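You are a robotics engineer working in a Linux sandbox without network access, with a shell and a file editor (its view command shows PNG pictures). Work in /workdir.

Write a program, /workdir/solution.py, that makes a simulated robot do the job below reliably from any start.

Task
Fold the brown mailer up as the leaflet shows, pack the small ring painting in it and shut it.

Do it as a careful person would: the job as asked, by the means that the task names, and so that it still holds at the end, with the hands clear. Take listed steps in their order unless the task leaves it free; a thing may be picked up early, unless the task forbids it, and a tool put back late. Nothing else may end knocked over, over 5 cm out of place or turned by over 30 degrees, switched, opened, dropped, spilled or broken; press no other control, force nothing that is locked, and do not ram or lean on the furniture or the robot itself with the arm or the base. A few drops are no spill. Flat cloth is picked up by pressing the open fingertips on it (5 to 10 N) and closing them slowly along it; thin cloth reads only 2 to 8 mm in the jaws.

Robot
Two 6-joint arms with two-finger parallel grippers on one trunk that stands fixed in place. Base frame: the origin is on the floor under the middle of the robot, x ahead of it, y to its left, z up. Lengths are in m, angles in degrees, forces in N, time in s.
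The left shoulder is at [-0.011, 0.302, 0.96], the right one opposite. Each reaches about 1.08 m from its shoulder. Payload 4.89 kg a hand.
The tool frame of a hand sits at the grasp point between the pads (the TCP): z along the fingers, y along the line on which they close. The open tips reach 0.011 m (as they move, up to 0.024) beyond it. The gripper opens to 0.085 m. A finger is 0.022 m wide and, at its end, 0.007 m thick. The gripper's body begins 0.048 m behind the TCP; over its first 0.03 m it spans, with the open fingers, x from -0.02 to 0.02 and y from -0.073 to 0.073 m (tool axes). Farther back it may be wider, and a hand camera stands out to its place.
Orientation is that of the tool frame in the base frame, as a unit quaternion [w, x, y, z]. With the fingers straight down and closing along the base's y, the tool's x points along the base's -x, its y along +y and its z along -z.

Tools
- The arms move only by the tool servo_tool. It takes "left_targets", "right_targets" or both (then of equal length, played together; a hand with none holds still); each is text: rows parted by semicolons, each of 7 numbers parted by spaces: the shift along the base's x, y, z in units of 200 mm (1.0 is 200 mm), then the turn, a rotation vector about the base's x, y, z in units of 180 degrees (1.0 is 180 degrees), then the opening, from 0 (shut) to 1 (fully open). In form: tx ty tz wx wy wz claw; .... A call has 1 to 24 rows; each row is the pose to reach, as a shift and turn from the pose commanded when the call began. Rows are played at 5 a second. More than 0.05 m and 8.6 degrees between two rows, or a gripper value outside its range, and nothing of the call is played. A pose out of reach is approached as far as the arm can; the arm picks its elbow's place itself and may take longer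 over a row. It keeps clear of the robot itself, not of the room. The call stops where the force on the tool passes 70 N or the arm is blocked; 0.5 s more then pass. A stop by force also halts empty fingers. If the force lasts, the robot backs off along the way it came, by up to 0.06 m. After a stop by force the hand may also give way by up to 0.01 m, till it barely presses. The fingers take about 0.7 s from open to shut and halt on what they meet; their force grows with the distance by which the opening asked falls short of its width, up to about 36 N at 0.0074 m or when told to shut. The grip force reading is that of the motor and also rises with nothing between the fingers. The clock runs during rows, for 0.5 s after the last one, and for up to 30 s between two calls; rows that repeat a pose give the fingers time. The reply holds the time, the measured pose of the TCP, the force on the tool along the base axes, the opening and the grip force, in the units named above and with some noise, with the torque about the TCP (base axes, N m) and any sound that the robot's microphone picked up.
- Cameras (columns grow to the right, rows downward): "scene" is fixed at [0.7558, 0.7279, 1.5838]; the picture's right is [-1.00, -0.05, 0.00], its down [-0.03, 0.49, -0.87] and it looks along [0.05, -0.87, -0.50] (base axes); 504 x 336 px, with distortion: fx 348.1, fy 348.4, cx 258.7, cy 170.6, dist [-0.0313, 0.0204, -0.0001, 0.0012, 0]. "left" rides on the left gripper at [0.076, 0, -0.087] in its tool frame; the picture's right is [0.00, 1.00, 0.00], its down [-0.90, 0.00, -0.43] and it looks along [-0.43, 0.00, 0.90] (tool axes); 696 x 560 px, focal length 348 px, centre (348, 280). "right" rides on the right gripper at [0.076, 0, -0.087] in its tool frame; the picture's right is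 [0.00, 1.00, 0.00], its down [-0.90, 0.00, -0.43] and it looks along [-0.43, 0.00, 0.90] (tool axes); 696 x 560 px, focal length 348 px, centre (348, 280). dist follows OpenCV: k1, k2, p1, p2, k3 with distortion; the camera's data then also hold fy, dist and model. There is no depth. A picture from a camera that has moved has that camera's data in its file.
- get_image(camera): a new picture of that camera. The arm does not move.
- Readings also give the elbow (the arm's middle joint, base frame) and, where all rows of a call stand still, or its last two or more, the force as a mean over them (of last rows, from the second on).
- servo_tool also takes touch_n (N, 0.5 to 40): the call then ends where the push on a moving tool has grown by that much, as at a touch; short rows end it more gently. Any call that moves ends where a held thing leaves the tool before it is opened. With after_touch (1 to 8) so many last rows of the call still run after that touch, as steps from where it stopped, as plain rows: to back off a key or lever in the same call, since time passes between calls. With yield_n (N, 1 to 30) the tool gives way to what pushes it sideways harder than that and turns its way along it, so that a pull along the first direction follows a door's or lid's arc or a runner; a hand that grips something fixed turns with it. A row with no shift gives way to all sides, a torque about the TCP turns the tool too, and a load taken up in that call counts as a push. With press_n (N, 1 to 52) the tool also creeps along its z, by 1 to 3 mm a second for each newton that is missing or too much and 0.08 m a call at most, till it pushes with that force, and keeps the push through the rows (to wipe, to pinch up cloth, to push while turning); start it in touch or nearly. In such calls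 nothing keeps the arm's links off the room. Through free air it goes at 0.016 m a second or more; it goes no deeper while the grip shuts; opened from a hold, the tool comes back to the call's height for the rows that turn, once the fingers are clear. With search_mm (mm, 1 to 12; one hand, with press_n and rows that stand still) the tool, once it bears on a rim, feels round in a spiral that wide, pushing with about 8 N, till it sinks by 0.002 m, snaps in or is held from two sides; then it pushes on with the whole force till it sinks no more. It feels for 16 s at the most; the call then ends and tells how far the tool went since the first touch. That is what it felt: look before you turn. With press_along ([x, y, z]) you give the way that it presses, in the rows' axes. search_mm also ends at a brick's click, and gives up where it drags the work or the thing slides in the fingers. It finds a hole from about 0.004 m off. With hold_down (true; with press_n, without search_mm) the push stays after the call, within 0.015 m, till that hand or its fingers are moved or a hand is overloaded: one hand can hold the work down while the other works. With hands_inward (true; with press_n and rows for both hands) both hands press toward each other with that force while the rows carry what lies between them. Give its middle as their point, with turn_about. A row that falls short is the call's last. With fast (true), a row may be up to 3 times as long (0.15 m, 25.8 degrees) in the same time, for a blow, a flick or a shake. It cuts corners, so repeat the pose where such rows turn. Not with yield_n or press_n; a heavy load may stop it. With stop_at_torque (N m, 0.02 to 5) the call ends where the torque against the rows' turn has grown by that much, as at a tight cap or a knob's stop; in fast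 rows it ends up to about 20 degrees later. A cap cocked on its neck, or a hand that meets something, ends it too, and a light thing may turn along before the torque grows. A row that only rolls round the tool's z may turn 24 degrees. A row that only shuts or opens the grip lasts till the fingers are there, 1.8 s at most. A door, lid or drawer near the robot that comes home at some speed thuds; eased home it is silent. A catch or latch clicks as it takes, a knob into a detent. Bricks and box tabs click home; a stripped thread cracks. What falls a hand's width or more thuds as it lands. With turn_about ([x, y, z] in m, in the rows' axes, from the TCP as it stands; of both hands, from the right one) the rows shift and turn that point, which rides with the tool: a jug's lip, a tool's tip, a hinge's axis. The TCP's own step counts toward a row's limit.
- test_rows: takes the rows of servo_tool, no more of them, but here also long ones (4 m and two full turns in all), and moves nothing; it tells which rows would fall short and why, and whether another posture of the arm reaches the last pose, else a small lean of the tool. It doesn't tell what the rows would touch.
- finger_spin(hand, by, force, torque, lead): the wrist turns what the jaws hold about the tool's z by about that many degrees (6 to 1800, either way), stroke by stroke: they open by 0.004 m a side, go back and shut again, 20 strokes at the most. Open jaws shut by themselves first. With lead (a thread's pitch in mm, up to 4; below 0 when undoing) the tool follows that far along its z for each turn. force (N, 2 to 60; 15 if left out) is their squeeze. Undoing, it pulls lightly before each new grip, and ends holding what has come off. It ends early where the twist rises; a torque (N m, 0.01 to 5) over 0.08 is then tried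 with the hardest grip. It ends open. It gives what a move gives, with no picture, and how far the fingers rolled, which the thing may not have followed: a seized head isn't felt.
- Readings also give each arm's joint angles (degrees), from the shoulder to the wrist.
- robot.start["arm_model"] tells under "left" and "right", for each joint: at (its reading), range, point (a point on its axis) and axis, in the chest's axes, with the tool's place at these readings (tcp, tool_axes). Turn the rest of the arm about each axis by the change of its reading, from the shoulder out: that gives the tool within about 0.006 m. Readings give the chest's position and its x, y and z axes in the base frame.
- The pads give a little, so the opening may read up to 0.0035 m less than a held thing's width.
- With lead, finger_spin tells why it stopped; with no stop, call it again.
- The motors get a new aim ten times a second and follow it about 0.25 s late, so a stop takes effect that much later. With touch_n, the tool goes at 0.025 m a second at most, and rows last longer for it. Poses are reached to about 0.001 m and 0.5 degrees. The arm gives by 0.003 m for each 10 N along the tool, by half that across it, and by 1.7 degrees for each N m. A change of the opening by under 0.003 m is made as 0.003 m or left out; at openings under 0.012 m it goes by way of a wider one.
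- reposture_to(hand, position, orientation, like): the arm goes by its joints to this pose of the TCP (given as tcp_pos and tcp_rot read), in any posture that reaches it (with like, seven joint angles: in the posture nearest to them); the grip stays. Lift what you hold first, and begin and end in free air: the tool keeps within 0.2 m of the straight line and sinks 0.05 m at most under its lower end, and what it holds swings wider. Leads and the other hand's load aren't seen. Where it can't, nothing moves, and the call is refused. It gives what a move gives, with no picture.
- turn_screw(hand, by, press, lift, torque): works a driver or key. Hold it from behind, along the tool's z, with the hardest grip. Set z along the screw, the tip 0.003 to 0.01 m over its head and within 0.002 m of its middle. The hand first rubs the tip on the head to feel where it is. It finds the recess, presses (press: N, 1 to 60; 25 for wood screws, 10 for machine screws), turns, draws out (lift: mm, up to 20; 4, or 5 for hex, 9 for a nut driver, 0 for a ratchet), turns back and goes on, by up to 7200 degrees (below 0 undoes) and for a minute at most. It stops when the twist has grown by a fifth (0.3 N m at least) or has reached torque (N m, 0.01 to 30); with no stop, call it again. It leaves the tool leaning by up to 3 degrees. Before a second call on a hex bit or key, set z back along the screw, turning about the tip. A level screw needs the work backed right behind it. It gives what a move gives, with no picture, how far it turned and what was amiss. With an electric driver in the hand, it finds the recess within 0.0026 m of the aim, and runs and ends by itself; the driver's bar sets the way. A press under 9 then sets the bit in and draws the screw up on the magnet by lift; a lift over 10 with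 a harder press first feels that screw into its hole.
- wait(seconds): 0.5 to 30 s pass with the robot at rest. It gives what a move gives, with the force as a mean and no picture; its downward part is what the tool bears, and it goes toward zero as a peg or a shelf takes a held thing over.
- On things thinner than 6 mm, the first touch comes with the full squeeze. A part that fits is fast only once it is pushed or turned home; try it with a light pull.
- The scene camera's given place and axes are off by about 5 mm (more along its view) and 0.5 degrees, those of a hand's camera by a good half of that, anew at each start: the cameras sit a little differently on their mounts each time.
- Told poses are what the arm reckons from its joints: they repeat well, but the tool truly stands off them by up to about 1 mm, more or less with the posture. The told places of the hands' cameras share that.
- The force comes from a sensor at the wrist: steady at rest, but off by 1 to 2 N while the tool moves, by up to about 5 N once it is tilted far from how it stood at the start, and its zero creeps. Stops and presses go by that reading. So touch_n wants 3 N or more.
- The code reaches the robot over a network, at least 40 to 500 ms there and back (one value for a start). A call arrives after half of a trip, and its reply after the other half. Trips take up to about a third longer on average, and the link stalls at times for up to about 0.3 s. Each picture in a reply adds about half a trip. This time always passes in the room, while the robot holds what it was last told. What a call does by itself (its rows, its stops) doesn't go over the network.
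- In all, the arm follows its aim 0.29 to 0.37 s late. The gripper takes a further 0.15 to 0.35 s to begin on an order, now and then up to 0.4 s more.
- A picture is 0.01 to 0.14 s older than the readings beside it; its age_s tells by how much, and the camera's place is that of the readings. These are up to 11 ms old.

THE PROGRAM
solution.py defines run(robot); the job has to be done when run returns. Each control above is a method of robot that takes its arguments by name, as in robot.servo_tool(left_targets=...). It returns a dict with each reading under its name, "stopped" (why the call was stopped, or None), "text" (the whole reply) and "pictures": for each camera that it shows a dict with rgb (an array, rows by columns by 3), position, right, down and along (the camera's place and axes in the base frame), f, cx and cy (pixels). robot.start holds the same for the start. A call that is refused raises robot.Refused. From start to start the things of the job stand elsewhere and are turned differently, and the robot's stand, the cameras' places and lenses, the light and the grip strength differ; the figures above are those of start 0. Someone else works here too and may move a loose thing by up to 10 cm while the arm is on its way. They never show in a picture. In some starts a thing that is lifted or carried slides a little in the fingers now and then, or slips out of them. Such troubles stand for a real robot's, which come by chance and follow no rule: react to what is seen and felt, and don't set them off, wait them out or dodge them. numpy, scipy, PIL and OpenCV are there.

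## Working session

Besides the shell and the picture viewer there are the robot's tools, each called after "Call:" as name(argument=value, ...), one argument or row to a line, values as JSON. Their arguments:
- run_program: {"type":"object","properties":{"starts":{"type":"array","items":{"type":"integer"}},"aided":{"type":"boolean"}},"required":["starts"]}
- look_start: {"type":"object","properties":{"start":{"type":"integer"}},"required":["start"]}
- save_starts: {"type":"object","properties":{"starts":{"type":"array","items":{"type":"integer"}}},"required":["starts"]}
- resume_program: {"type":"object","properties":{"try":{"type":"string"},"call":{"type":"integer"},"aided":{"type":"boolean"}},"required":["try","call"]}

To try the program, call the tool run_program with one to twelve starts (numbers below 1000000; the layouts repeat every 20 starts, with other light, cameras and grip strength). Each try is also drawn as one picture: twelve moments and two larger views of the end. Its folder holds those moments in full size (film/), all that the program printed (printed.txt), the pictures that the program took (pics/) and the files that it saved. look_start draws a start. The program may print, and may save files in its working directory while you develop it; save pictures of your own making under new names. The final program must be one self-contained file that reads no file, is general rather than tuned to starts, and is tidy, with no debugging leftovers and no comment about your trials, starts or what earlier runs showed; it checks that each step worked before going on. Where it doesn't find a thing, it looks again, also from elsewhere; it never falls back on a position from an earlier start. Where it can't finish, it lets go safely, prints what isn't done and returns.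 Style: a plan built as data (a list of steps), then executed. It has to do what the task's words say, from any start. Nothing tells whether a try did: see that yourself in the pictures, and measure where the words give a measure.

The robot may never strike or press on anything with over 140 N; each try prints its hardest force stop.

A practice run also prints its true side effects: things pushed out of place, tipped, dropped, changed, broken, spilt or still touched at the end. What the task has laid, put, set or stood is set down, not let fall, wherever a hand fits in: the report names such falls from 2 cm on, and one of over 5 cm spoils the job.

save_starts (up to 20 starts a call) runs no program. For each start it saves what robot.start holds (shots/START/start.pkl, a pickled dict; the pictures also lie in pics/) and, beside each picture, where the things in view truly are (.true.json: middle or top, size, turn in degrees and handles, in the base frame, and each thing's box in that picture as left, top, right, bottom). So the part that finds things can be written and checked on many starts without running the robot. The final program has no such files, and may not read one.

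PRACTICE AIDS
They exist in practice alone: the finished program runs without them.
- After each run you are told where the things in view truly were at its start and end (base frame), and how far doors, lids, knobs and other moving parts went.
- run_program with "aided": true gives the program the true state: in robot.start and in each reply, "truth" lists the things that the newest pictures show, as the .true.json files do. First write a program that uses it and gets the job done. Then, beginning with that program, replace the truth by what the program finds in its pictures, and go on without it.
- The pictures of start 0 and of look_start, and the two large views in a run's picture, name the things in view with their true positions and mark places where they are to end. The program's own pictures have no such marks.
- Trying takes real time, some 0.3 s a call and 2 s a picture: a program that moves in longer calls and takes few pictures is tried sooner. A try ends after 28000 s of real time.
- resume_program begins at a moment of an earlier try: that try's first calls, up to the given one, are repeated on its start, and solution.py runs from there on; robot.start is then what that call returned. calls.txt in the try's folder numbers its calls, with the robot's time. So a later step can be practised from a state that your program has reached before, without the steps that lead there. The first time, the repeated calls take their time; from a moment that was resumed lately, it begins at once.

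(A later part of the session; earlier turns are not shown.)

View /workdir/v/m.png

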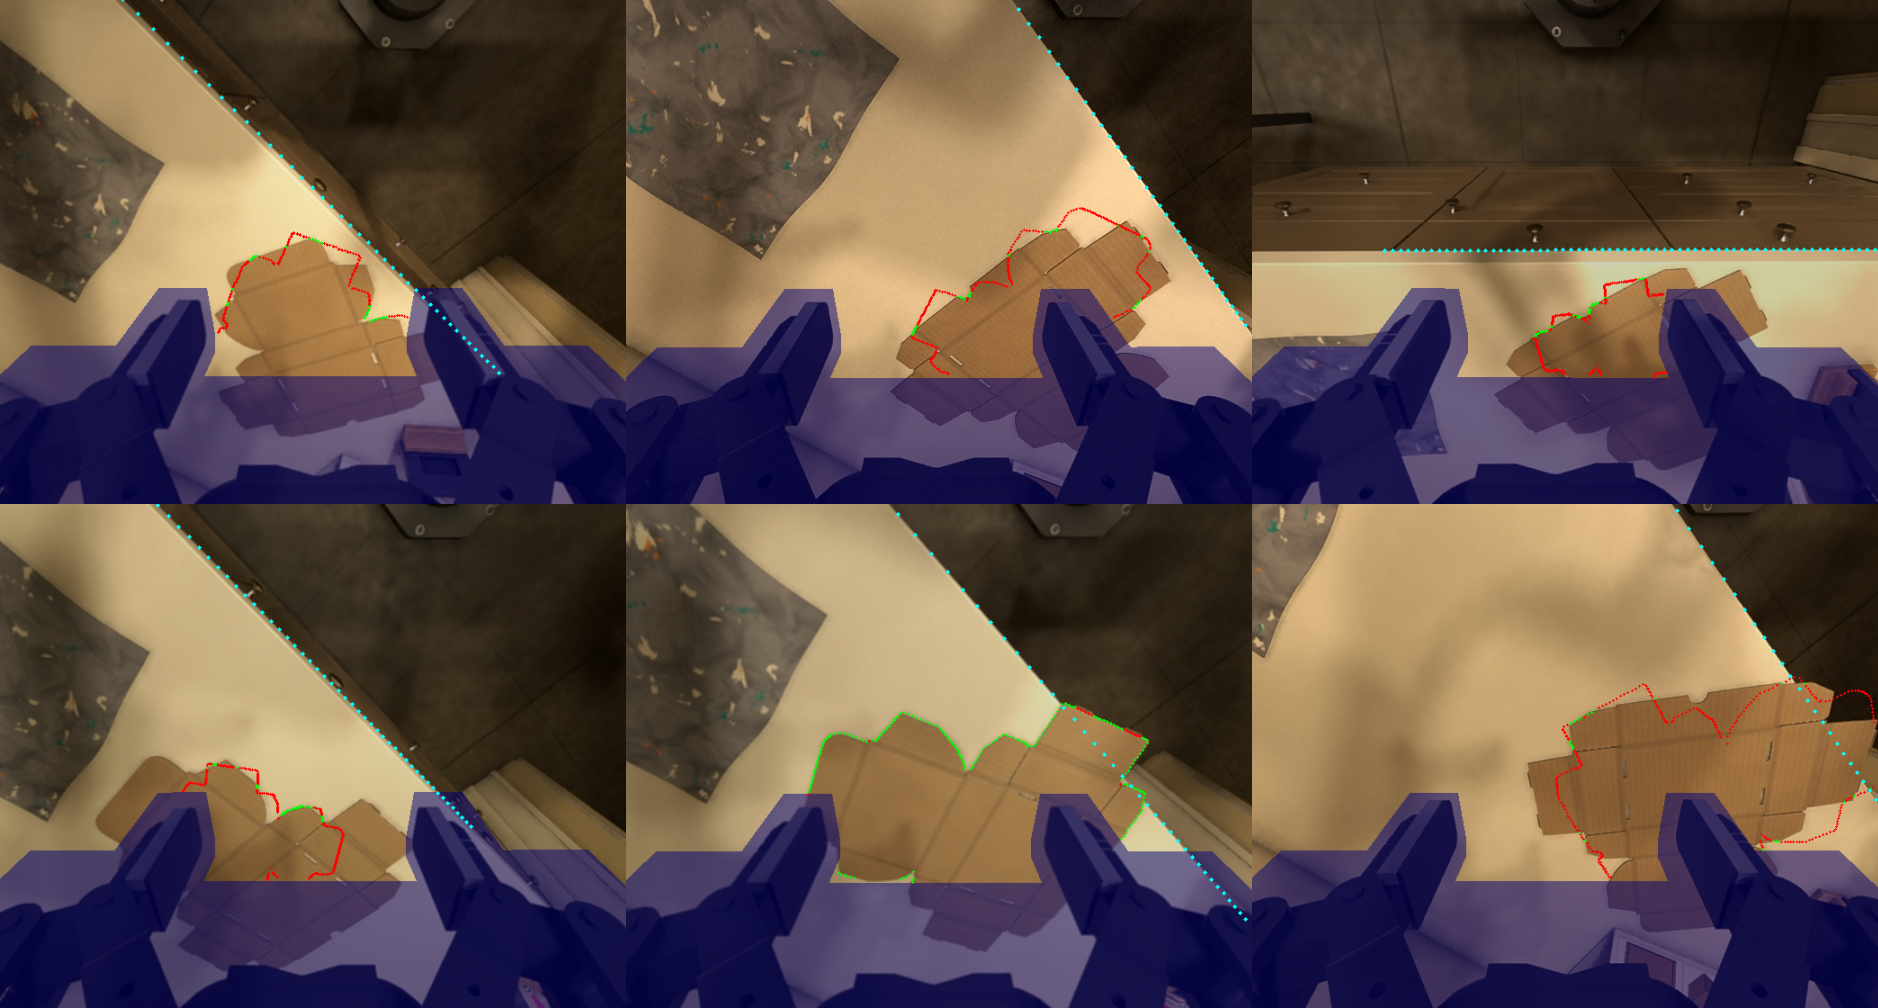

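```bash
cd /workdir && ls -la . src exp old && cat src/10_geo.py src/20_rig.py
```

```text
.:
total 124
drwxr-xr-x 11 agent agent  4096 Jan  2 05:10 .
drwxr-xr-x 22 root  root   4096 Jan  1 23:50 ..
drwxr-xr-x  2 agent agent  4096 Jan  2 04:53 __pycache__
-rw-r--r--  1 agent agent  3942 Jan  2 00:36 base0.py
-rw-r--r--  1 agent agent  1708 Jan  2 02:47 coll.py
-rw-r--r--  1 agent agent  2764 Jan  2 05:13 devlib.py
-rw-r--r--  1 agent agent  1402 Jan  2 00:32 edge0.py
-rw-r--r--  1 agent agent   687 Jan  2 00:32 edges.json
drwxr-xr-x  2 agent agent  4096 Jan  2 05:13 exp
-rw-r--r--  1 agent agent  2013 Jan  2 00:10 geo.py
-rw-r--r--  1 agent agent  1041 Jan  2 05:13 lib.py
-rwxr-xr-x  1 agent agent   181 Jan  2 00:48 mk.sh
-rw-r--r--  1 agent agent   750 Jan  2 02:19 mont.py
drwxr-xr-x  3 agent agent  4096 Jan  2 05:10 old
-rw-r--r--  1 agent agent   313 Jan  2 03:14 ov.py
drwxr-xr-x  2 agent agent  4096 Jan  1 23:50 pics
-rwxr-xr-x  1 agent agent    75 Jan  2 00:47 py
drwxr-xr-x 60 agent agent  4096 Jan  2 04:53 runs
drwxr-xr-x 22 agent agent  4096 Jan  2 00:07 shots
-rw-r--r--  1 agent agent 34055 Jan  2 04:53 solution.py
drwxr-xr-x  2 agent agent  4096 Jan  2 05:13 src
drwxr-xr-x  3 agent agent  4096 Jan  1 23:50 start0
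drwxr-xr-x  2 agent agent  4096 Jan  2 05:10 v

exp:
total 200
drwxr-xr-x  2 agent agent  4096 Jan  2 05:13 .
drwxr-xr-x 11 agent agent  4096 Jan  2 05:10 ..
-rw-r--r--  1 agent agent 12991 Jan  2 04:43 common.py
-rw-r--r--  1 agent agent   226 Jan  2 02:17 dry.py
-rw-r--r--  1 agent agent   275 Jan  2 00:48 e10.py
-rw-r--r--  1 agent agent   950 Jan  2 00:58 e11.py
-rw-r--r--  1 agent agent  1168 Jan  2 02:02 e12.py
-rw-r--r--  1 agent agent  1498 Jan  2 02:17 e13.py
-rw-r--r--  1 agent agent   730 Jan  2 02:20 e14.py
-rw-r--r--  1 agent agent   740 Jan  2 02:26 e15.py
-rw-r--r--  1 agent agent   605 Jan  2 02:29 e16.py
-rw-r--r--  1 agent agent   560 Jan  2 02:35 e17.py
-rw-r--r--  1 agent agent   753 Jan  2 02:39 e18.py
-rw-r--r--  1 agent agent  1234 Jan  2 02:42 e19.py
-rw-r--r--  1 agent agent  2168 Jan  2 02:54 e20.py
-rw-r--r--  1 agent agent  1560 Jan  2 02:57 e21.py
-rw-r--r--  1 agent agent   256 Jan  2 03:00 e22.py
-rw-r--r--  1 agent agent   439 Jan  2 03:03 e23.py
-rw-r--r--  1 agent agent   529 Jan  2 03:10 e24.py
-rw-r--r--  1 agent agent   338 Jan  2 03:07 e25.py
-rw-r--r--  1 agent agent   339 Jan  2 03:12 e26.py
-rw-r--r--  1 agent agent   484 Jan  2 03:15 e27.py
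-rw-r--r--  1 agent agent   674 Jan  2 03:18 e28.py
-rw-r--r--  1 agent agent   673 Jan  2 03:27 e29.py
-rw-r--r--  1 agent agent   474 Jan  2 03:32 e30.py
-rw-r--r--  1 agent agent   680 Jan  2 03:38 e31.py
-rw-r--r--  1 agent agent   470 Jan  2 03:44 e32.py
-rw-r--r--  1 agent agent   501 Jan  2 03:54 e33.py
-rw-r--r--  1 agent agent  1476 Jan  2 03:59 e34.py
-rw-r--r--  1 agent agent   444 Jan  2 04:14 e35.py
-rw-r--r--  1 agent agent   838 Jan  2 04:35 e36.py
-rw-r--r--  1 agent agent   846 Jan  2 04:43 e37.py
-rw-r--r--  1 agent agent  1330 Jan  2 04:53 e38.py
-rw-r--r--  1 agent agent   822 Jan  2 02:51 far.py
-rw-r--r--  1 agent agent   213 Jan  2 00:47 plan1.py
-rw-r--r--  1 agent agent   361 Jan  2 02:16 plan2.py
-rw-r--r--  1 agent agent   667 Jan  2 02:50 t1.py
-rw-r--r--  1 agent agent   908 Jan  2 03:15 t2.py
-rw-r--r--  1 agent agent   694 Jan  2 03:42 t3.py
-rw-r--r--  1 agent agent   785 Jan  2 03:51 t4.py
-rw-r--r--  1 agent agent  1103 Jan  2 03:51 t5.py
-rw-r--r--  1 agent agent   508 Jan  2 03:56 t6.py
-rw-r--r--  1 agent agent   778 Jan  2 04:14 t7.py
-rw-r--r--  1 agent agent   844 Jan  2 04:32 t8.py
-rw-r--r--  1 agent agent  1392 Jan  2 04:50 t9.py
-rw-r--r--  1 agent agent  1669 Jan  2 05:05 v1.py
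-rw-r--r--  1 agent agent   874 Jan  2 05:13 v2.py

old:
total 24
drwxr-xr-x  3 agent agent 4096 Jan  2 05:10 .
drwxr-xr-x 11 agent agent 4096 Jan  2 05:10 ..
-rw-r--r--  1 agent agent 3070 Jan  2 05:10 devlib.py
-rw-r--r--  1 agent agent 1625 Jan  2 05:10 lib.py
-rwxr-xr-x  1 agent agent  181 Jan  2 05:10 mk.sh
drwxr-xr-x  2 agent agent 4096 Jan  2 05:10 src1

src:
total 52
drwxr-xr-x  2 agent agent  4096 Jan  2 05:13 .
drwxr-xr-x 11 agent agent  4096 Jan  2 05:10 ..
-rw-r--r--  1 agent agent  2427 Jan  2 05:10 10_geo.py
-rw-r--r--  1 agent agent 13851 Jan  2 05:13 20_rig.py
-rw-r--r--  1 agent agent  4033 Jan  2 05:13 30_model.py
-rw-r--r--  1 agent agent 17008 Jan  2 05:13 40_sight.py
import itertools
from collections import namedtuple

import cv2
import numpy as np
from scipy import ndimage, optimize
from scipy.spatial import distance
from scipy.spatial.transform import Rotation

# ---------------------------------------------------------------- geometry

UP = np.array([0.0, 0.0, 1.0])
MM = 0.001


class Trouble(Exception):
    """A step did not work and cannot be put right."""


def unit(v):
    v = np.asarray(v, float)
    return v / np.linalg.norm(v)


def cosd(angle):
    return np.cos(np.radians(angle))


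def sind(angle):
    return np.sin(np.radians(angle))


def wrap(angle):
    return (angle + 180.0) % 360.0 - 180.0


def heading(angle):
    return np.array([cosd(angle), sind(angle), 0.0])


def bearing(v):
    return np.degrees(np.arctan2(v[1], v[0]))


def turning(axis, angle):
    """Rotation matrix for `angle` degrees about the unit vector `axis`."""
    x, y, z = axis
    k = np.array([[0, -z, y], [z, 0, -x], [-y, x, 0]])
    return np.eye(3) + sind(angle) * k + (1 - cosd(angle)) * k @ k


def cross(a, b):
    return np.array([a[1] * b[2] - a[2] * b[1], a[2] * b[0] - a[0] * b[2], a[0] * b[1] - a[1] * b[0]])


def angle_about(axis, a, b):
    """The turn (degrees) about the unit vector `axis` that takes `a` toward `b`."""
    return np.degrees(np.arctan2(axis @ cross(a, b), a @ b - (a @ axis) * (b @ axis)))


def rotvec(matrix):
    return Rotation.from_matrix(matrix).as_rotvec()


def from_rotvec(vector):
    return Rotation.from_rotvec(vector).as_matrix()


def tool_axes(fingers, camera_side):
    """Tool orientation from the way the fingers point and the side the camera is on."""
    z = unit(fingers)
    x = unit(camera_side - z * (camera_side @ z))
    return np.column_stack([x, cross(z, x), z])


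class Frame:
    """A level frame on the counter; local coordinates are in mm."""

    def __init__(self, origin, yaw):
        self.origin = np.array(origin, float)
        self.yaw = yaw
        self.axes = turning(UP, yaw)
        self.u, self.v = self.axes[:, 0], self.axes[:, 1]

    def at(self, u, v, z=0.0):
        return self.to_base([u, v, z])

    def to_base(self, points):
        return self.origin + MM * np.asarray(points, float) @ self.axes.T

    def to_local(self, points):
        return (np.asarray(points, float) - self.origin) @ self.axes / MM

    def shifted(self, u, v, turn=0.0):
        return Frame(self.at(u, v), self.yaw + turn)


# ---------------------------------------------------------------- the robot

FULL_OPEN = 85.0        # mm
PAD_HALF_WIDTH = 11.0   # mm
TIP_THICKNESS = 7.0     # mm
CAMERA_PLACE = np.array([0.076, 0.0, -0.087])
CAMERA_TILT = 25.4      # degrees between a hand camera's view and its fingers
ROW_SHIFT = 0.045       # m
ROW_TURN = 7.9          # degrees
ROWS_PER_CALL = 22
ARM_GAP = 35.0          # mm that the robot keeps between its arms
AMPLE_ROOM = 9.0        # room is counted in degrees to a joint's limit, or in half the mm to a thing

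# Balls that cover an arm: (count, radius) for each link from the foot out, and (x, y, z, radius)
# in the tool's axes for the gripper behind its fingers. Radii and places are in mm.
LINK_BALLS = [(2, 75), (2, 75), (6, 60), (2, 65), (7, 48), (2, 50), (2, 50), (3, 42)]
GRIPPER_BALLS = np.array([(0, 45, -60, 22), (0, -45, -60, 22), (0, 0, -65, 25), (78, 0, -96, 20)])
BODY_RADII = np.r_[[radius for count, radius in LINK_BALLS for _ in range(count)], GRIPPER_BALLS[:, 3]]


def tip_reach(opening):
    """How far (mm) the fingertips stand beyond the TCP at this opening (mm)."""
    return np.sqrt(57.5 ** 2 - (opening / 2 - 5.7) ** 2) - 33.0


def tip_pose(point, axes, opening=0.0):
    """The pose (TCP in m, tool axes, opening in mm) that puts the middle of the fingertips on `point`."""
    return point - MM * tip_reach(opening) * axes[:, 2], axes, opening


def finger_balls(opening):
    half, tip = opening / 2, tip_reach(opening)
    return np.array([(0, side * y, z, radius) for side in (1, -1)
                     for y, z, radius in ((half + 4, tip - 9, 12), (half + 12, tip - 34, 20))])


def moved(pose, shift):
    return pose[0] + shift, pose[1], pose[2]


def opened(pose, opening):
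    return pose[0], pose[1], opening


def backed(pose, way):
    """The pose drawn back along the fingers by `way` mm."""
    return moved(pose, -MM * way * pose[1][:, 2])


def densify(start, poses, shift=ROW_SHIFT, turn=ROW_TURN):
    """Rows that lead from `start` through `poses` in steps no longer than given."""
    rows = []
    for pose in poses:
        step, spin = pose[0] - start[0], rotvec(pose[1] @ start[1].T)
        count = int(max(1, np.ceil(np.linalg.norm(step) / shift - 1e-6),
                        np.ceil(np.degrees(np.linalg.norm(spin)) / turn - 1e-6)))
        for part in np.arange(1, count + 1) / count:
            rows.append((start[0] + part * step, from_rotvec(part * spin) @ start[1], pose[2]))
        start = pose
    return rows


class Arm:
    """Kinematics of one arm, used to choose between ways of doing a move."""

    def __init__(self, model, chest):
        self.used = [i for i, axis in enumerate(model["axis"]) if np.any(axis)]
        self.zero = np.array(model["at"])[self.used]
        self.range = np.array(model["range"])[self.used]
        self.points = np.array(model["point"])[self.used] + chest
        self.axes = np.array([unit(model["axis"][i]) for i in self.used])
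        self.tcp = np.array(model["tcp"]) + chest
        self.tool = np.array(model["tool_axes"]).T
        self.base = self.points[0]

    def forward(self, joints):
        """TCP, tool axes, and the point and axis of every joint."""
        turn, shift, points, axes = np.eye(3), np.zeros(3), [], []
        for point, axis, angle in zip(self.points, self.axes, joints - self.zero):
            points.append(turn @ point + shift)
            axes.append(turn @ axis)
            turn = turn @ turning(axis, angle)
            shift = points[-1] - turn @ point
        return turn @ self.tcp + shift, turn @ self.tool, np.array(points), np.array(axes)

    def solve(self, pose):
        """The joint angles that give the pose in the arm's present posture, or None if it is too far."""
        p, a = self.points, self.axes
        centre = p[4] + a[4] * ((p[5] - p[4]) @ a[4])
        spin = pose[1] @ self.tool.T
        wrist = pose[0] + spin @ (centre - self.tcp) - p[0]
        offset = (centre - p[0]) @ a[1] / np.hypot(wrist[0], wrist[1])
        if abs(offset) >= 1:
            return None
        across = np.sign(cross(centre - p[0], a[1])[2]) * np.degrees(np.arccos(offset))
        pan = angle_about(a[0], a[1], heading(bearing(wrist) + across))
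        undo = turning(a[0], -pan)
        wrist, spin = undo @ wrist + p[0], undo @ spin
        pitch = angle_about(a[1], cross(a[1], a[5]), cross(a[1], spin @ a[5]))
        pitched = turning(a[1], pitch)
        yaw = angle_about(a[4], a[5], pitched.T @ spin @ a[5])
        roll = angle_about(a[5], a[4], (pitched @ turning(a[4], yaw)).T @ spin @ a[4])
        upper, fore, span = (v - a[1] * (v @ a[1]) for v in
                             (p[2] - p[1], p[3] - p[2], wrist - pitched @ (centre - p[3]) - p[1]))
        bend = (span @ span - upper @ upper - fore @ fore) / (2 * np.sqrt((upper @ upper) * (fore @ fore)))
        if abs(bend) >= 1:
            return None
        bent = angle_about(a[1], upper, fore)
        elbow = np.sign(bent) * np.degrees(np.arccos(bend)) - bent
        lift = angle_about(a[1], upper + turning(a[1], elbow) @ fore, span)
        change = [pan, lift, elbow * (a[2] @ a[1]), (pitch - lift - elbow) * (a[3] @ a[1]), yaw, roll]
        middle = self.range.mean(axis=1)
        return middle + wrap(self.zero + change - middle)

    def slack(self, joints):
        """Degrees left to the nearest joint limit or to the wrist's singularity."""
        wrist = min(abs(joints[4]), 180 - abs(joints[4])) - 10
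        return min((joints - self.range[:, 0]).min(), (self.range[:, 1] - joints).min(), wrist)

    def body(self, joints):
        """Centres of the balls that cover the arm and its gripper; their radii are BODY_RADII."""
        tcp, tool, p, axes = self.forward(joints)
        elbow = p[2] + axes[2] * ((p[1] - p[2]) @ axes[2])
        chain = np.array([p[0] - 0.15 * UP, p[0], p[1], elbow, p[2], p[3], p[4], p[5], tcp - 0.1 * tool[:, 2]])
        links = [chain[i] + np.outer(np.arange(1, count + 1) / count, chain[i + 1] - chain[i])
                 for i, (count, _) in enumerate(LINK_BALLS)]
        return np.vstack(links + [tcp + MM * GRIPPER_BALLS[:, :3] @ tool.T])


class Room:
    """What the arms keep clear of. The edge's frame has u along the counter's edge and v into it."""

    def __init__(self):
        self.edge = None
        self.things = {}    # name -> points that cover it

    def gap_to_counter(self, centres, radii):
        local = self.edge.to_local(centres)
        return (np.hypot(np.minimum(local[:, 1], 0), np.maximum(local[:, 2], 0)) - radii).min()

    def gap_to_things(self, centres, radii):
        return min([(distance.cdist(centres, points).min(axis=1) / MM - radii).min()
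                    for points in self.things.values()], default=np.inf)


class Hand:
    """One arm with its gripper and camera."""

    def __init__(self, robot, name, room):
        self.robot, self.name, self.room, self.other = robot, name, room, None
        self.arm = Arm(robot.start["arm_model"][name], np.array(robot.start["chest position"]))
        self.reply = robot.start
        self.pose = self.measured(min(FULL_OPEN, self.width))
        self.load = np.empty((0, 4))    # balls that cover what is carried, as GRIPPER_BALLS
        self.sounds = ""
        self.mount, self.brown = np.zeros(6), None  # the camera's error, and the tint of card in it

    def read(self, key):
        return self.reply[f"{self.name}_{key}"]

    def measured(self, opening):
        w, x, y, z = self.read("tcp_rot")
        return np.array(self.read("tcp_pos")), Rotation.from_quat([x, y, z, w]).as_matrix(), opening

    @property
    def width(self):
        return self.read("gripper_width") / MM

    @property
    def tip(self):
        place, axes, _ = self.measured(0)
        return place + MM * tip_reach(self.width) * axes[:, 2]

    @property
    def joints(self):
        return np.array(self.read("joint angles"))[self.arm.used]

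    @property
    def force(self):
        return np.array(self.reply.get(f"{self.name}_mean force", self.read("ft_force")))

    def play(self, rows, **options):
        """Play rows, in as many calls as they need; tell why they stopped early, if they did."""
        while rows:
            chunk, rows = rows[:ROWS_PER_CALL], rows[ROWS_PER_CALL:]
            text = ";".join(
                " ".join(f"{x:.5f}" for x in (*(p - self.pose[0]) / 0.2,
                                              *rotvec(axes @ self.pose[1].T) / np.pi, opening / FULL_OPEN))
                for p, axes, opening in chunk)
            self.reply = self.robot.servo_tool(**{f"{self.name}_targets": text}, **options)
            self.sounds += f" {self.reply.get('heard', '')}"
            short = [f"{key}: {value}" for key, value in self.reply.items() if "out of reach" in key]
            why = self.reply["stopped"] or (short[0] if short else None)
            self.pose = self.measured(chunk[-1][2]) if why or "press_n" in options else chunk[-1]
            if why and "left the tool" in why and not len(self.load):
                # Card that pried the fingers apart has sprung free: nothing was lost.
                row = int(why.split("row")[1].split()[0])
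                rows = densify(self.pose, chunk[row - 1:row]) + chunk[row:] + rows
            elif why:
                return why
        return None

    def move(self, *poses, shift=ROW_SHIFT, settle=0):
        """Go through the poses on straight lines; the move has to run to its end."""
        rows = densify(self.pose, poses, shift)
        why = self.play(rows + rows[-1:] * settle)
        if why:
            raise Trouble(f"the {self.name} hand was stopped ({why})")

    def touch(self, pose, force):
        """Move toward the pose until the tool meets something; tell whether it did."""
        return self.play(densify(self.pose, [pose]), touch_n=force) is not None

    def grip(self, opening):
        """Open or shut the fingers where they are."""
        self.play([opened(self.pose, opening)] * 3)

    def press(self, force, *poses, hold=False):
        """Push down with this force, where the hand is or along the poses."""
        rows = densify(self.pose, poses, shift=0.009) or [self.pose] * 6
        self.play(rows, press_n=force, press_along=[0, 0, -1], hold_down=hold)

    def rise(self, height):
        """Go straight up by `height` mm from a press, and take the aim from where the tool then is."""
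        self.move(moved(self.pose, UP * height * MM), settle=1)
        self.pose = self.measured(self.pose[2])

    def room_at(self, poses, beside=None, in_air=False):
        """The least room that the poses leave, with the other arm at the joint angles `beside`, if given.

        In the air the fingers and their load count too, and so do the things on the counter.
        """
        room, last = np.inf, None
        other = None if beside is None else self.other.arm.body(beside)
        for pose in poses:
            joints = self.arm.solve(pose)
            if joints is None or (last is not None and np.abs(joints - last).max() > 150):
                return -np.inf
            centres, radii, last = self.arm.body(joints), BODY_RADII, joints
            gap = np.inf
            if other is not None:
                gap = (distance.cdist(centres, other) / MM - radii[:, None] - radii).min() - ARM_GAP
            if in_air:
                balls = np.vstack([finger_balls(pose[2]), self.load])
                centres = np.vstack([centres, pose[0] + MM * balls[:, :3] @ pose[1].T])
                radii = np.r_[radii, balls[:, 3]]
                gap = min(gap, self.room.gap_to_things(centres[12:], radii[12:]))
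            gap = min(gap, self.room.gap_to_counter(centres[4:], radii[4:]))
            room = min(room, self.arm.slack(joints), gap / 2)
        return room

    def swing(self, start, goal):
        """Rows along the straight line to `goal`, the wrist turning the way its joints allow."""
        first, last = self.arm.solve(start), self.arm.solve(goal)
        if first is None or last is None:
            return densify(start, [goal])
        count = int(np.abs(last - first).max() // 30) + 1
        return densify(start, [(start[0] + part * (goal[0] - start[0]),
                                self.arm.forward(first + part * (last - first))[1], goal[2])
                               for part in np.arange(1, count) / count] + [goal])

    def route(self, goal):
        """The shortest rows to `goal` through free air that leave ample room, or None if there are none."""
        def room(rows):
            return self.room_at(rows, self.other.joints, in_air=True)

        if self.room_at([goal], self.other.joints) < 0:
            return None
        ends = min(AMPLE_ROOM, room([self.pose]), room([goal])) - 1
        detours = [MM * (up * UP - out * self.room.edge.v) for out, up in
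                   ((0, 0), (0, 70), (0, 150), (0, 240), (110, 0), (110, 130), (220, 60), (220, 240))]
        best, most = None, min(0, ends)
        for first, last in sorted(itertools.product(detours, detours), key=lambda pair: np.abs(pair).sum()):
            start, end = moved(self.pose, first), moved(goal, last)
            rows = densify(self.pose, [start] * int(first.any())) + self.swing(start, end)
            rows += densify(end, [goal] * int(last.any()))
            left = room(densify(self.pose, rows, shift=0.025))
            if left > most:
                best, most = rows, left
            if most >= ends and best:
                break
        return best

    def travel(self, goal, *then, settle=0):
        """Go to `goal` through free air, and on through the poses `then`."""
        rows = self.route(goal)
        if rows is None:
            raise Trouble(f"the {self.name} arm finds no way to where it is needed")
        self.move(*rows, *then, settle=settle)
```

```bash
cd /workdir && cat src/30_model.py src/40_sight.py
```

```text
# ---------------------------------------------------------------- the mailer

# The flat blank in mm: u runs along the base, v toward the lid. Side +1 lies at +u, side -1 at -u.
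CARD = 3.0
BASE_U, BASE_V, WALL = 93.2, 61.5, 53.0
LID_U, LID_HINGE_V, FLAP_HINGE_V = 82.0, 114.5, 234.0
BLANK_MIDDLE = np.array([0.0, 58.0, 0.0])


def mirrored(half):
    return half + [(-u, v) for u, v in reversed(half)]


def make_panels():
    """name -> (parent, point on the hinge, hinge axis, outline); a positive angle folds inward."""
    notch = [(10.5 * cosd(a), -114.5 + 10.5 * sind(a)) for a in (0, 30, 60, 85)]
    flap_corner = [(56 + 22 * cosd(a), 259.3 + 22 * sind(a)) for a in (0, 22, 45, 68, 90)]
    panels = {
        "base": (None, None, None, mirrored([(BASE_U, -BASE_V), (BASE_U, BASE_V)])),
        "front": ("base", (0, -BASE_V), (-1, 0), mirrored(notch[::-1] + [(90, -114.5), (90, -BASE_V)])),
        "back": ("base", (0, BASE_V), (1, 0), mirrored([(90, BASE_V), (90, LID_HINGE_V)])),
        "lid": ("back", (0, LID_HINGE_V), (1, 0), mirrored([(LID_U, LID_HINGE_V), (LID_U, FLAP_HINGE_V)])),
        "flap": ("lid", (0, FLAP_HINGE_V), (1, 0), mirrored([(78, FLAP_HINGE_V)] + flap_corner)),
    }
    ear = [(90, 64.3), (144, 64.3), (147.8, 68.5), (147.8, 96.8), (123.5, 110.3), (90, 112.4)]
    sides = {
        "front ear": ("front", 90, [(u, -v) for u, v in reversed(ear)]),
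        "back ear": ("back", 90, ear),
        "outer": ("base", BASE_U, [(BASE_U, -63.3), (146.2, -63.3), (146.2, 63.3), (BASE_U, 63.3)]),
        "top": ("outer", 146.2, [(146.2, -59), (153.1, -58.7), (153.1, 58.7), (146.2, 59)]),
        "inner": ("top", 153.1, [(153.1, -58.7), (205, -55.8), (205, 55.8), (153.1, 58.7)]),
        "wing": ("lid", LID_U, [(LID_U, 117.5), (90, 119), (101, 127.5), (112, 141), (126.7, 167.5),
                                (126.7, 212), (LID_U, 228)]),
    }
    for side in (1, -1):
        for name, (parent, hinge_u, outline) in sides.items():
            parent = (parent, side) if parent in sides else parent
            panels[name, side] = (parent, (side * hinge_u, 0), (0, -side),
                                  [(side * u, v) for u, v in outline][::side])
    return panels


PANELS = make_panels()


def fold(angles):
    """name -> (rotation, shift) that takes flat coordinates (z from the underside) to folded ones."""
    placed = {"base": (np.eye(3), np.zeros(3))}
    for name, (parent, point, axis, _) in PANELS.items():
        if parent is not None:
            turn, shift = placed[parent]
            pivot, own = np.array([*point, CARD / 2]), turning([*axis, 0], angles.get(name, 0.0))
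            placed[name] = turn @ own, turn @ (pivot - own @ pivot) + shift
    return placed



def cover(outline, step):
    """Points inside and round a polygon, about `step` apart."""
    corners = np.array(outline, np.float32)
    grid = itertools.product(*[np.arange(low + step / 2, high, step)
                               for low, high in zip(corners.min(axis=0), corners.max(axis=0))])
    inside = [p for p in grid if cv2.pointPolygonTest(corners, (float(p[0]), float(p[1])), False) > 0]
    return np.vstack([np.reshape(inside, (-1, 2)), along_outline(outline, step)[0]])


def along_outline(outline, step):
    """Points round a polygon, about `step` apart, and the way the outline runs at each."""
    points, ways = [], []
    for a, b in zip(np.array(outline), np.roll(outline, -1, axis=0)):
        count = int(np.ceil(np.linalg.norm(b - a) / step))
        points += [a + (b - a) * (i + 0.5) / count for i in range(count)]
        ways += [unit(b - a)] * count
    return np.array(points), np.array(ways)


def at_height(points, height):
    return np.c_[points, np.full(len(points), height)]


CARD_COVER = {name: at_height(cover(panel[3], 16), CARD / 2) for name, panel in PANELS.items()}


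def card_points(folds):
    """Points that cover the mailer, in its own frame."""
    return np.vstack([CARD_COVER[name] @ turn.T + shift for name, (turn, shift) in fold(folds).items()])


# ---------------------------------------------------------------- sight

PAINTING_LENGTH, PAINTING_HEIGHT, PAINTING_THICKNESS = 127.0, 89.0, 17.0
HOLDER_SEAT = 11.5      # mm from the counter to the lower edge of the painting in its holder


class View:
    """One picture of a hand's camera. `hand.mount` corrects the camera's told place (mm) and axes (degrees)."""

    def __init__(self, picture, hand):
        self.told_place = np.array(picture["position"])
        self.told_axes = np.column_stack([picture["right"], picture["down"], picture["along"]])
        self.focal, self.centre, self.hand = picture["f"], np.array([picture["cx"], picture["cy"]]) - 0.5, hand
        rgb = cv2.GaussianBlur(picture["rgb"].astype(np.float32), (0, 0), 0.7) + 3
        self.tint = cv2.GaussianBlur(np.log(rgb[..., 0] / rgb[..., 2]), (0, 0), 0.7)
        self.light = rgb.mean(axis=2)
        self.seen = self.beside_robot(hand)
        self.light /= np.percentile(self.light[self.seen], 93)

    def camera(self):
        mount = self.hand.mount
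        return (self.told_place + MM * self.told_axes @ mount[:3],
                self.told_axes @ from_rotvec(np.radians(mount[3:])))

    def project(self, points):
        place, axes = self.camera()
        local = (points - place) @ axes
        return self.centre + self.focal * local[:, :2] / np.maximum(local[:, 2:], 0.01)

    def on_level(self, pixels, height):
        """Where the rays through these pixels meet a level plane; rays that miss it end far away."""
        place, axes = self.camera()
        rays = at_height((pixels - self.centre) / self.focal, 1.0) @ axes.T
        return place + rays * (height - place[2]) / np.minimum(rays[:, 2:], -0.05)

    def beside_robot(self, hand):
        """The part of the picture that neither the hand's own fingers nor the other arm hide."""
        hidden = np.zeros(self.light.shape, np.uint8)
        place, axes, _ = hand.measured(0)
        half, tip = hand.width / 2, tip_reach(hand.width)
        blocks = [((-30, 30), (-40, 40), (-60, -46))]
        for side in (1, -1):
            blocks += [((-11, 11), side * np.array([half, half + 11]), (tip - 38, tip)),
                       ((-19, 19), side * np.array([half - 4, half + 26]), (tip - 55, tip - 38)),
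                       ((-19, 19), side * np.array([half / 2, 73]), (-65, tip - 55))]
        for block in blocks:
            corners = self.project(place + MM * np.array(list(itertools.product(*block))) @ axes.T)
            cv2.fillConvexPoly(hidden, cv2.convexHull(corners.astype(np.int32)), 1)
        other = hand.other
        place, axes, _ = other.measured(0)
        fingers = finger_balls(other.width)
        centres = np.vstack([other.arm.body(other.joints), place + MM * fingers[:, :3] @ axes.T])
        depths = (centres - self.told_place) @ self.told_axes[:, 2] / MM
        for pixel, depth, radius in zip(self.project(centres), depths, np.r_[BODY_RADII, fingers[:, 3]]):
            if depth > 1.5 * radius:
                cv2.circle(hidden, tuple(int(x) for x in pixel), int(1.2 * self.focal * radius / depth), 1, -1)
        return cv2.dilate(hidden, np.ones((21, 21), np.uint8)) == 0

    def over_counter(self, edge):
        rows, columns = np.indices(self.light.shape)
        ground = self.on_level(np.c_[columns.ravel(), rows.ravel()], edge.origin[2])
        return (edge.to_local(ground)[:, 1] > 2).reshape(self.light.shape)


def sample(image, pixels):
    """The image's values at these pixels; zero outside it."""
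    pixels = np.asarray(pixels)
    return ndimage.map_coordinates(image, [pixels[..., 1], pixels[..., 0]], output=np.float32, order=1)


def soft(value, threshold, width):
    """-1 well below the threshold, 1 well above it."""
    return np.clip((value - threshold) / width, -1, 1)


def card_tint(view):
    """How brown the card is in this camera: the browner of the two kinds of bright pixels."""
    tints = view.tint[view.seen & (view.light > 0.45)]
    split = np.percentile(tints, [50, 99]).mean()
    for _ in range(10):
        brown = np.median(tints[tints > split])
        split = (brown + np.median(tints[tints <= split])) / 2
    return brown


def card_evidence(view, edge):
    """1 where the picture shows card, -1 where it shows something else, 0 where it shows nothing."""
    brown = soft(view.tint, view.hand.brown - 0.19, 0.07)
    lit = np.minimum(brown, soft(view.light, 0.36, 0.06))
    return view.seen * (lit if edge is None else np.where(view.over_counter(edge), brown, lit))


def painting_evidence(view, edge):
    """The same for the painting, which is darker and bluer than anything else on the counter."""
    navy = np.minimum(-soft(view.tint, view.hand.brown - 0.36, 0.07), -soft(view.light, 0.36, 0.06))
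    return view.seen * np.where(view.over_counter(edge), navy, np.minimum(navy, 0))


def counter_evidence(view):
    return view.seen * np.minimum(-soft(view.tint, view.hand.brown - 0.19, 0.07), soft(view.light, 0.55, 0.06))


def find_edges(view, evidence, pixels, normals, reach):
    """How far along each outward normal the thing's edge lies; NaN where the picture shows none."""
    steps = np.arange(-reach - 4, reach + 4.1, 0.5)
    lines = pixels[:, None] + steps[:, None] * normals[:, None]
    drop = np.r_[np.ones(8), 0, -np.ones(8)] / 8
    score = ndimage.correlate1d(sample(evidence, lines), drop)[:, 8:-8] - 0.2 * np.abs(steps[8:-8]) / reach
    best = score.argmax(axis=1)
    slope = np.abs(np.gradient(sample(view.light, lines), axis=1))
    near = best[:, None] + np.arange(3, 14)
    weights = np.take_along_axis(slope, near, axis=1) ** 3 + 1e-12
    return np.where(score.max(axis=1) > 1.15, (weights * steps[near]).sum(axis=1) / weights.sum(axis=1), np.nan)


class Shape:
    """A thing made of flat parts. A state (mm, degrees) holds x, y, z, yaw and the angles that `arrange` uses."""

    def __init__(self, outlines, thickness, arrange):
        self.arrange, self.faces, self.rims = arrange, {}, {}
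        for name, outline in outlines.items():
            below, above = at_height(outline, 0.0), at_height(outline, thickness)
            walls = [np.array([below[i - 1], below[i], above[i], above[i - 1]]) for i in range(len(outline))]
            self.faces[name] = [below, above] + (walls if thickness > CARD else [])
            points, ways = zip(*[along_outline(face, 5) for face in self.faces[name]])
            self.rims[name] = np.vstack(points), np.vstack(ways)

    def placed(self, state):
        frame = frame_of(state)
        return {name: (MM * frame.axes @ turn, frame.to_base(shift))
                for name, (turn, shift) in self.arrange(state).items()}

    def rim(self, state):
        """Points along all edges of the shape, and for each a point a little farther along its edge."""
        parts = [(*self.rims[name], turn, shift) for name, (turn, shift) in self.placed(state).items()]
        return (np.vstack([points @ turn.T + shift for points, _, turn, shift in parts]),
                np.vstack([(points + ways) @ turn.T + shift for points, ways, turn, shift in parts]))

    def mask(self, view, state, scale=1.0):
        faces = [face @ turn.T + shift for name, (turn, shift) in self.placed(state).items()
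                 for face in self.faces[name]]
        pixels = np.clip((view.project(np.vstack(faces)) + 0.5) * scale - 0.5, -2e4, 2e4)
        mask = np.zeros([int(size * scale) for size in view.light.shape], np.uint8)
        for polygon in np.split((16 * pixels).astype(np.int32), np.cumsum([len(face) for face in faces])[:-1]):
            cv2.fillPoly(mask, [polygon], 1, shift=4)
        return mask

    def silhouette(self, view, state):
        """Which points of the rim bound the shape in the picture, their pixels and their outward normals."""
        pixels, ahead = (view.project(points) for points in self.rim(state))
        ways = ahead - pixels
        lengths = np.linalg.norm(ways, axis=1, keepdims=True)
        normals = ways[:, ::-1] * [1, -1] / np.maximum(lengths, 1e-9)
        mask = self.mask(view, state, 3)
        free = [np.max([sample(mask, 3 * (pixels + side * way * normals) + 1) for way in (0.9, 3, 6)], axis=0) < 0.5
                for side in (1, -1)]
        normals *= np.where(free[0], 1, -1)[:, None]
        shown = sample(view.seen.astype(np.uint8), pixels + 4 * normals) > 0.9
        chosen = np.flatnonzero((free[0] != free[1]) & shown & (lengths[:, 0] > 0.25))
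        return chosen, pixels[chosen], normals[chosen]

    def match(self, view, evidence, guesses, keys, steps=(16, 8, 4)):
        """The state, near the best of the guesses, that covers most of the evidence."""
        small = cv2.resize(evidence.astype(np.float32), None, fx=0.5, fy=0.5, interpolation=cv2.INTER_AREA)

        def score(state):
            return float((small * self.mask(view, state, 0.5)).sum())

        def climb(state):
            best = score(state)
            for step in steps:
                gained = True
                while gained:
                    gained = False
                    for key, way in itertools.product(keys, (step, -step)):
                        trial = {**state, key: state[key] + (way / 2 if key == "yaw" else way)}
                        value = score(trial)
                        if value > best:
                            state, best, gained = trial, value, True
            return best, state

        return max((climb(state) for state in sorted(guesses, key=score)[-3:]), key=lambda found: found[0])[1]

    def fit(self, shown, state, spreads, mount=None, reaches=(10, 5, 3, 3)):
        """Move the state's values named in `spreads` till the silhouette lies on the edges in the pictures.

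        `shown` holds pairs of a view and its evidence. A camera's `mount`, if given, is corrected too.
        Returns the state and the share of the silhouette that lies on an edge.
        """
        keys = list(spreads)
        start = np.r_[[state[key] for key in keys], [] if mount is None else np.zeros(6)]
        spread = np.r_[list(spreads.values()), [] if mount is None else [3, 3, 3, 0.3, 0.3, 0.3]]

        def at(values):
            if mount is not None:
                mount[:] = values[len(keys):]
            return {**state, **dict(zip(keys, values))}

        def misses(values):
            points = self.rim(at(values))[0]
            return np.concatenate([((view.project(points[chosen]) - goals) * normals).sum(axis=1)
                                   for view, chosen, goals, normals in found])

        values = start if mount is None else np.r_[start[:len(keys)], mount]
        for reach in reaches:
            found, count = [], 0
            for view, evidence in shown:
                chosen, pixels, normals = self.silhouette(view, at(values))
                offsets = find_edges(view, evidence, pixels, normals, reach)
                good, count = np.isfinite(offsets), count + len(chosen)
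                found.append((view, chosen[good], (pixels + offsets[:, None] * normals)[good], normals[good]))
            miss = misses(values)
            slopes = np.array([(misses(values + 0.1 * nudge) - miss) / 0.1 for nudge in np.eye(len(values))]).T
            change = np.zeros(len(values))
            for _ in range(8):
                weighted = slopes.T / (1 + ((miss + slopes @ change) / (0.25 * reach)) ** 2)
                change = -np.linalg.solve(weighted @ slopes + np.diag(spread ** -2.0),
                                          weighted @ miss + (values - start) / spread ** 2)
            values = values + change
        share = (np.abs(misses(values)) < 1.5).sum() / max(count, 20)
        return at(values), share


def frame_of(state):
    return Frame(MM * np.array([state["x"], state["y"], state["z"]]), state["yaw"])


def state_of(frame, **angles):
    return {**dict(zip("xyz", frame.origin / MM)), "yaw": frame.yaw, **angles}


def lean_painting(state):
    """The painting stands on the frame's u axis, `lean` degrees from lying flat toward +v."""
    turn = turning([1, 0, 0], state["lean"])
    return {"painting": (turn, turn @ [0, 0, -PAINTING_THICKNESS / 2])}


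MAILER = Shape({name: panel[3] for name, panel in PANELS.items()}, CARD, fold)
PAINTING = Shape({"painting": mirrored([(PAINTING_LENGTH / 2, 0), (PAINTING_LENGTH / 2, PAINTING_HEIGHT)])},
                 PAINTING_THICKNESS, lean_painting)


def blobs(evidence, opening=5):
    """The pixels of each connected patch of evidence, the largest first."""
    patches = cv2.morphologyEx((evidence > 0).astype(np.uint8), cv2.MORPH_OPEN, np.ones((opening, opening)))
    count, labels, stats, _ = cv2.connectedComponentsWithStats(patches)
    return [np.argwhere(labels == label)[:, ::-1]
            for label in sorted(range(1, count), key=lambda label: -stats[label, cv2.CC_STAT_AREA])[:4]]


def guesses_on(view, pixels, state, middle, yaws):
    """States at these yaws that put the shape's point `middle` (in its own frame) on the middle of a patch."""
    spot = np.median(view.on_level(pixels, MM * (state["z"] + middle[2])), axis=0) / MM
    return [{**state, "yaw": yaw, **dict(zip("xy", spot - turning(UP, yaw) @ middle))} for yaw in yaws]


def find_blank(view):
    """The flat blank on a counter of unknown height, and the share of its outline that fits."""
    evidence = card_evidence(view, None)
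    guesses = [guess for pixels in blobs(evidence)[:2] for drop in range(250, 700, 60)
               for guess in guesses_on(view, pixels, {"z": view.told_place[2] / MM - drop},
                                       BLANK_MIDDLE, range(0, 360, 20))]
    if not guesses:
        return None, 0.0
    state = MAILER.match(view, evidence, guesses, ("x", "y", "z", "yaw"))
    return MAILER.fit([(view, evidence)], state, dict(x=50, y=50, z=50, yaw=20), reaches=(14, 10, 5, 3, 3))


def find_counter_edge(views, height, foot):
    """The frame of the counter's front edge, with its origin across from `foot`; None if it is not in view."""
    points = []
    for view in views:
        evidence = counter_evidence(view)
        rise = np.dstack(np.gradient(cv2.GaussianBlur(evidence.astype(np.float32), (0, 0), 3))[::-1])
        top = (evidence > 0).astype(np.uint8)
        pixels = np.argwhere(top > cv2.erode(top, np.ones((3, 3))))[::2, ::-1]
        normals = -rise[pixels[:, 1], pixels[:, 0]]
        normals /= np.linalg.norm(normals, axis=1, keepdims=True) + 1e-9
        beyond = sample(view.light, pixels + 22 * normals)
        offsets = find_edges(view, evidence, pixels, normals, 2)
        good = np.isfinite(offsets) & (beyond > 0) & (beyond < 0.4)
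        points.append(view.on_level((pixels + offsets[:, None] * normals)[good], height) - foot)
    points = np.vstack(points)[:, :2] / MM
    if len(points) < 60:
        return None
    votes = [(np.histogram(points @ heading(way)[:2], bins=np.arange(0, 1500, 8))[0], way) for way in range(360)]
    counts, way = max(votes, key=lambda vote: vote[0].max())
    inward, depth = heading(way)[:2], 8 * counts.argmax() + 4
    for band in (10, 5, 3, 2):
        near = points[np.abs(points @ inward - depth) < band]
        if len(near) < 40:
            return None
        normal = np.linalg.svd(near - near.mean(axis=0), full_matrices=False)[2][1]
        inward = normal * np.sign(normal @ inward)
        depth = near.mean(axis=0) @ inward
    return Frame([*(foot[:2] + MM * depth * inward), height], bearing(inward) - 90)


class Ground:
    """A map of the counter's top that tells where other things lie."""

    CELL = 10.0     # mm

    def __init__(self, edge):
        self.edge = edge
        self.corner = np.array([-700.0, 0.0])
        self.looks = np.zeros((190, 55, 2))     # the last two looks at each cell: 1 bare, -1 taken
        self.cells = np.moveaxis(np.indices(self.looks.shape[:2]), 0, -1) * self.CELL + self.corner
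        self.gaps = np.full(self.looks.shape[:2], np.inf)

    def update(self, view, mailer):
        """Note which cells this picture shows bare; a shadow or a tall thing hides a cell in some views only."""
        hidden = cv2.dilate(MAILER.mask(view, mailer), np.ones((15, 15), np.uint8))
        evidence = cv2.medianBlur(counter_evidence(view).astype(np.float32), 5) * (1 - hidden)
        pixels = view.project(self.edge.to_base(at_height(self.cells.reshape(-1, 2), 0.0)))
        look = sample(evidence, pixels).reshape(self.gaps.shape)
        known = (np.abs(look) > 0.3) & (self.cells[..., 1] > 15)
        self.looks[known] = np.c_[np.sign(look[known]), self.looks[known][:, 0]]
        taken = ndimage.binary_opening(self.looks.sum(axis=2) < 0, np.ones((3, 3)))
        self.gaps = self.CELL * (ndimage.distance_transform_edt(~taken) - 0.5)

    def gap(self, points):
        """The least distance (mm) from these points, seen from above, to anything else on the counter."""
        cells = (self.edge.to_local(points)[:, :2] - self.corner) / self.CELL
        return ndimage.map_coordinates(self.gaps, cells.T, order=1, mode="nearest").min()
```

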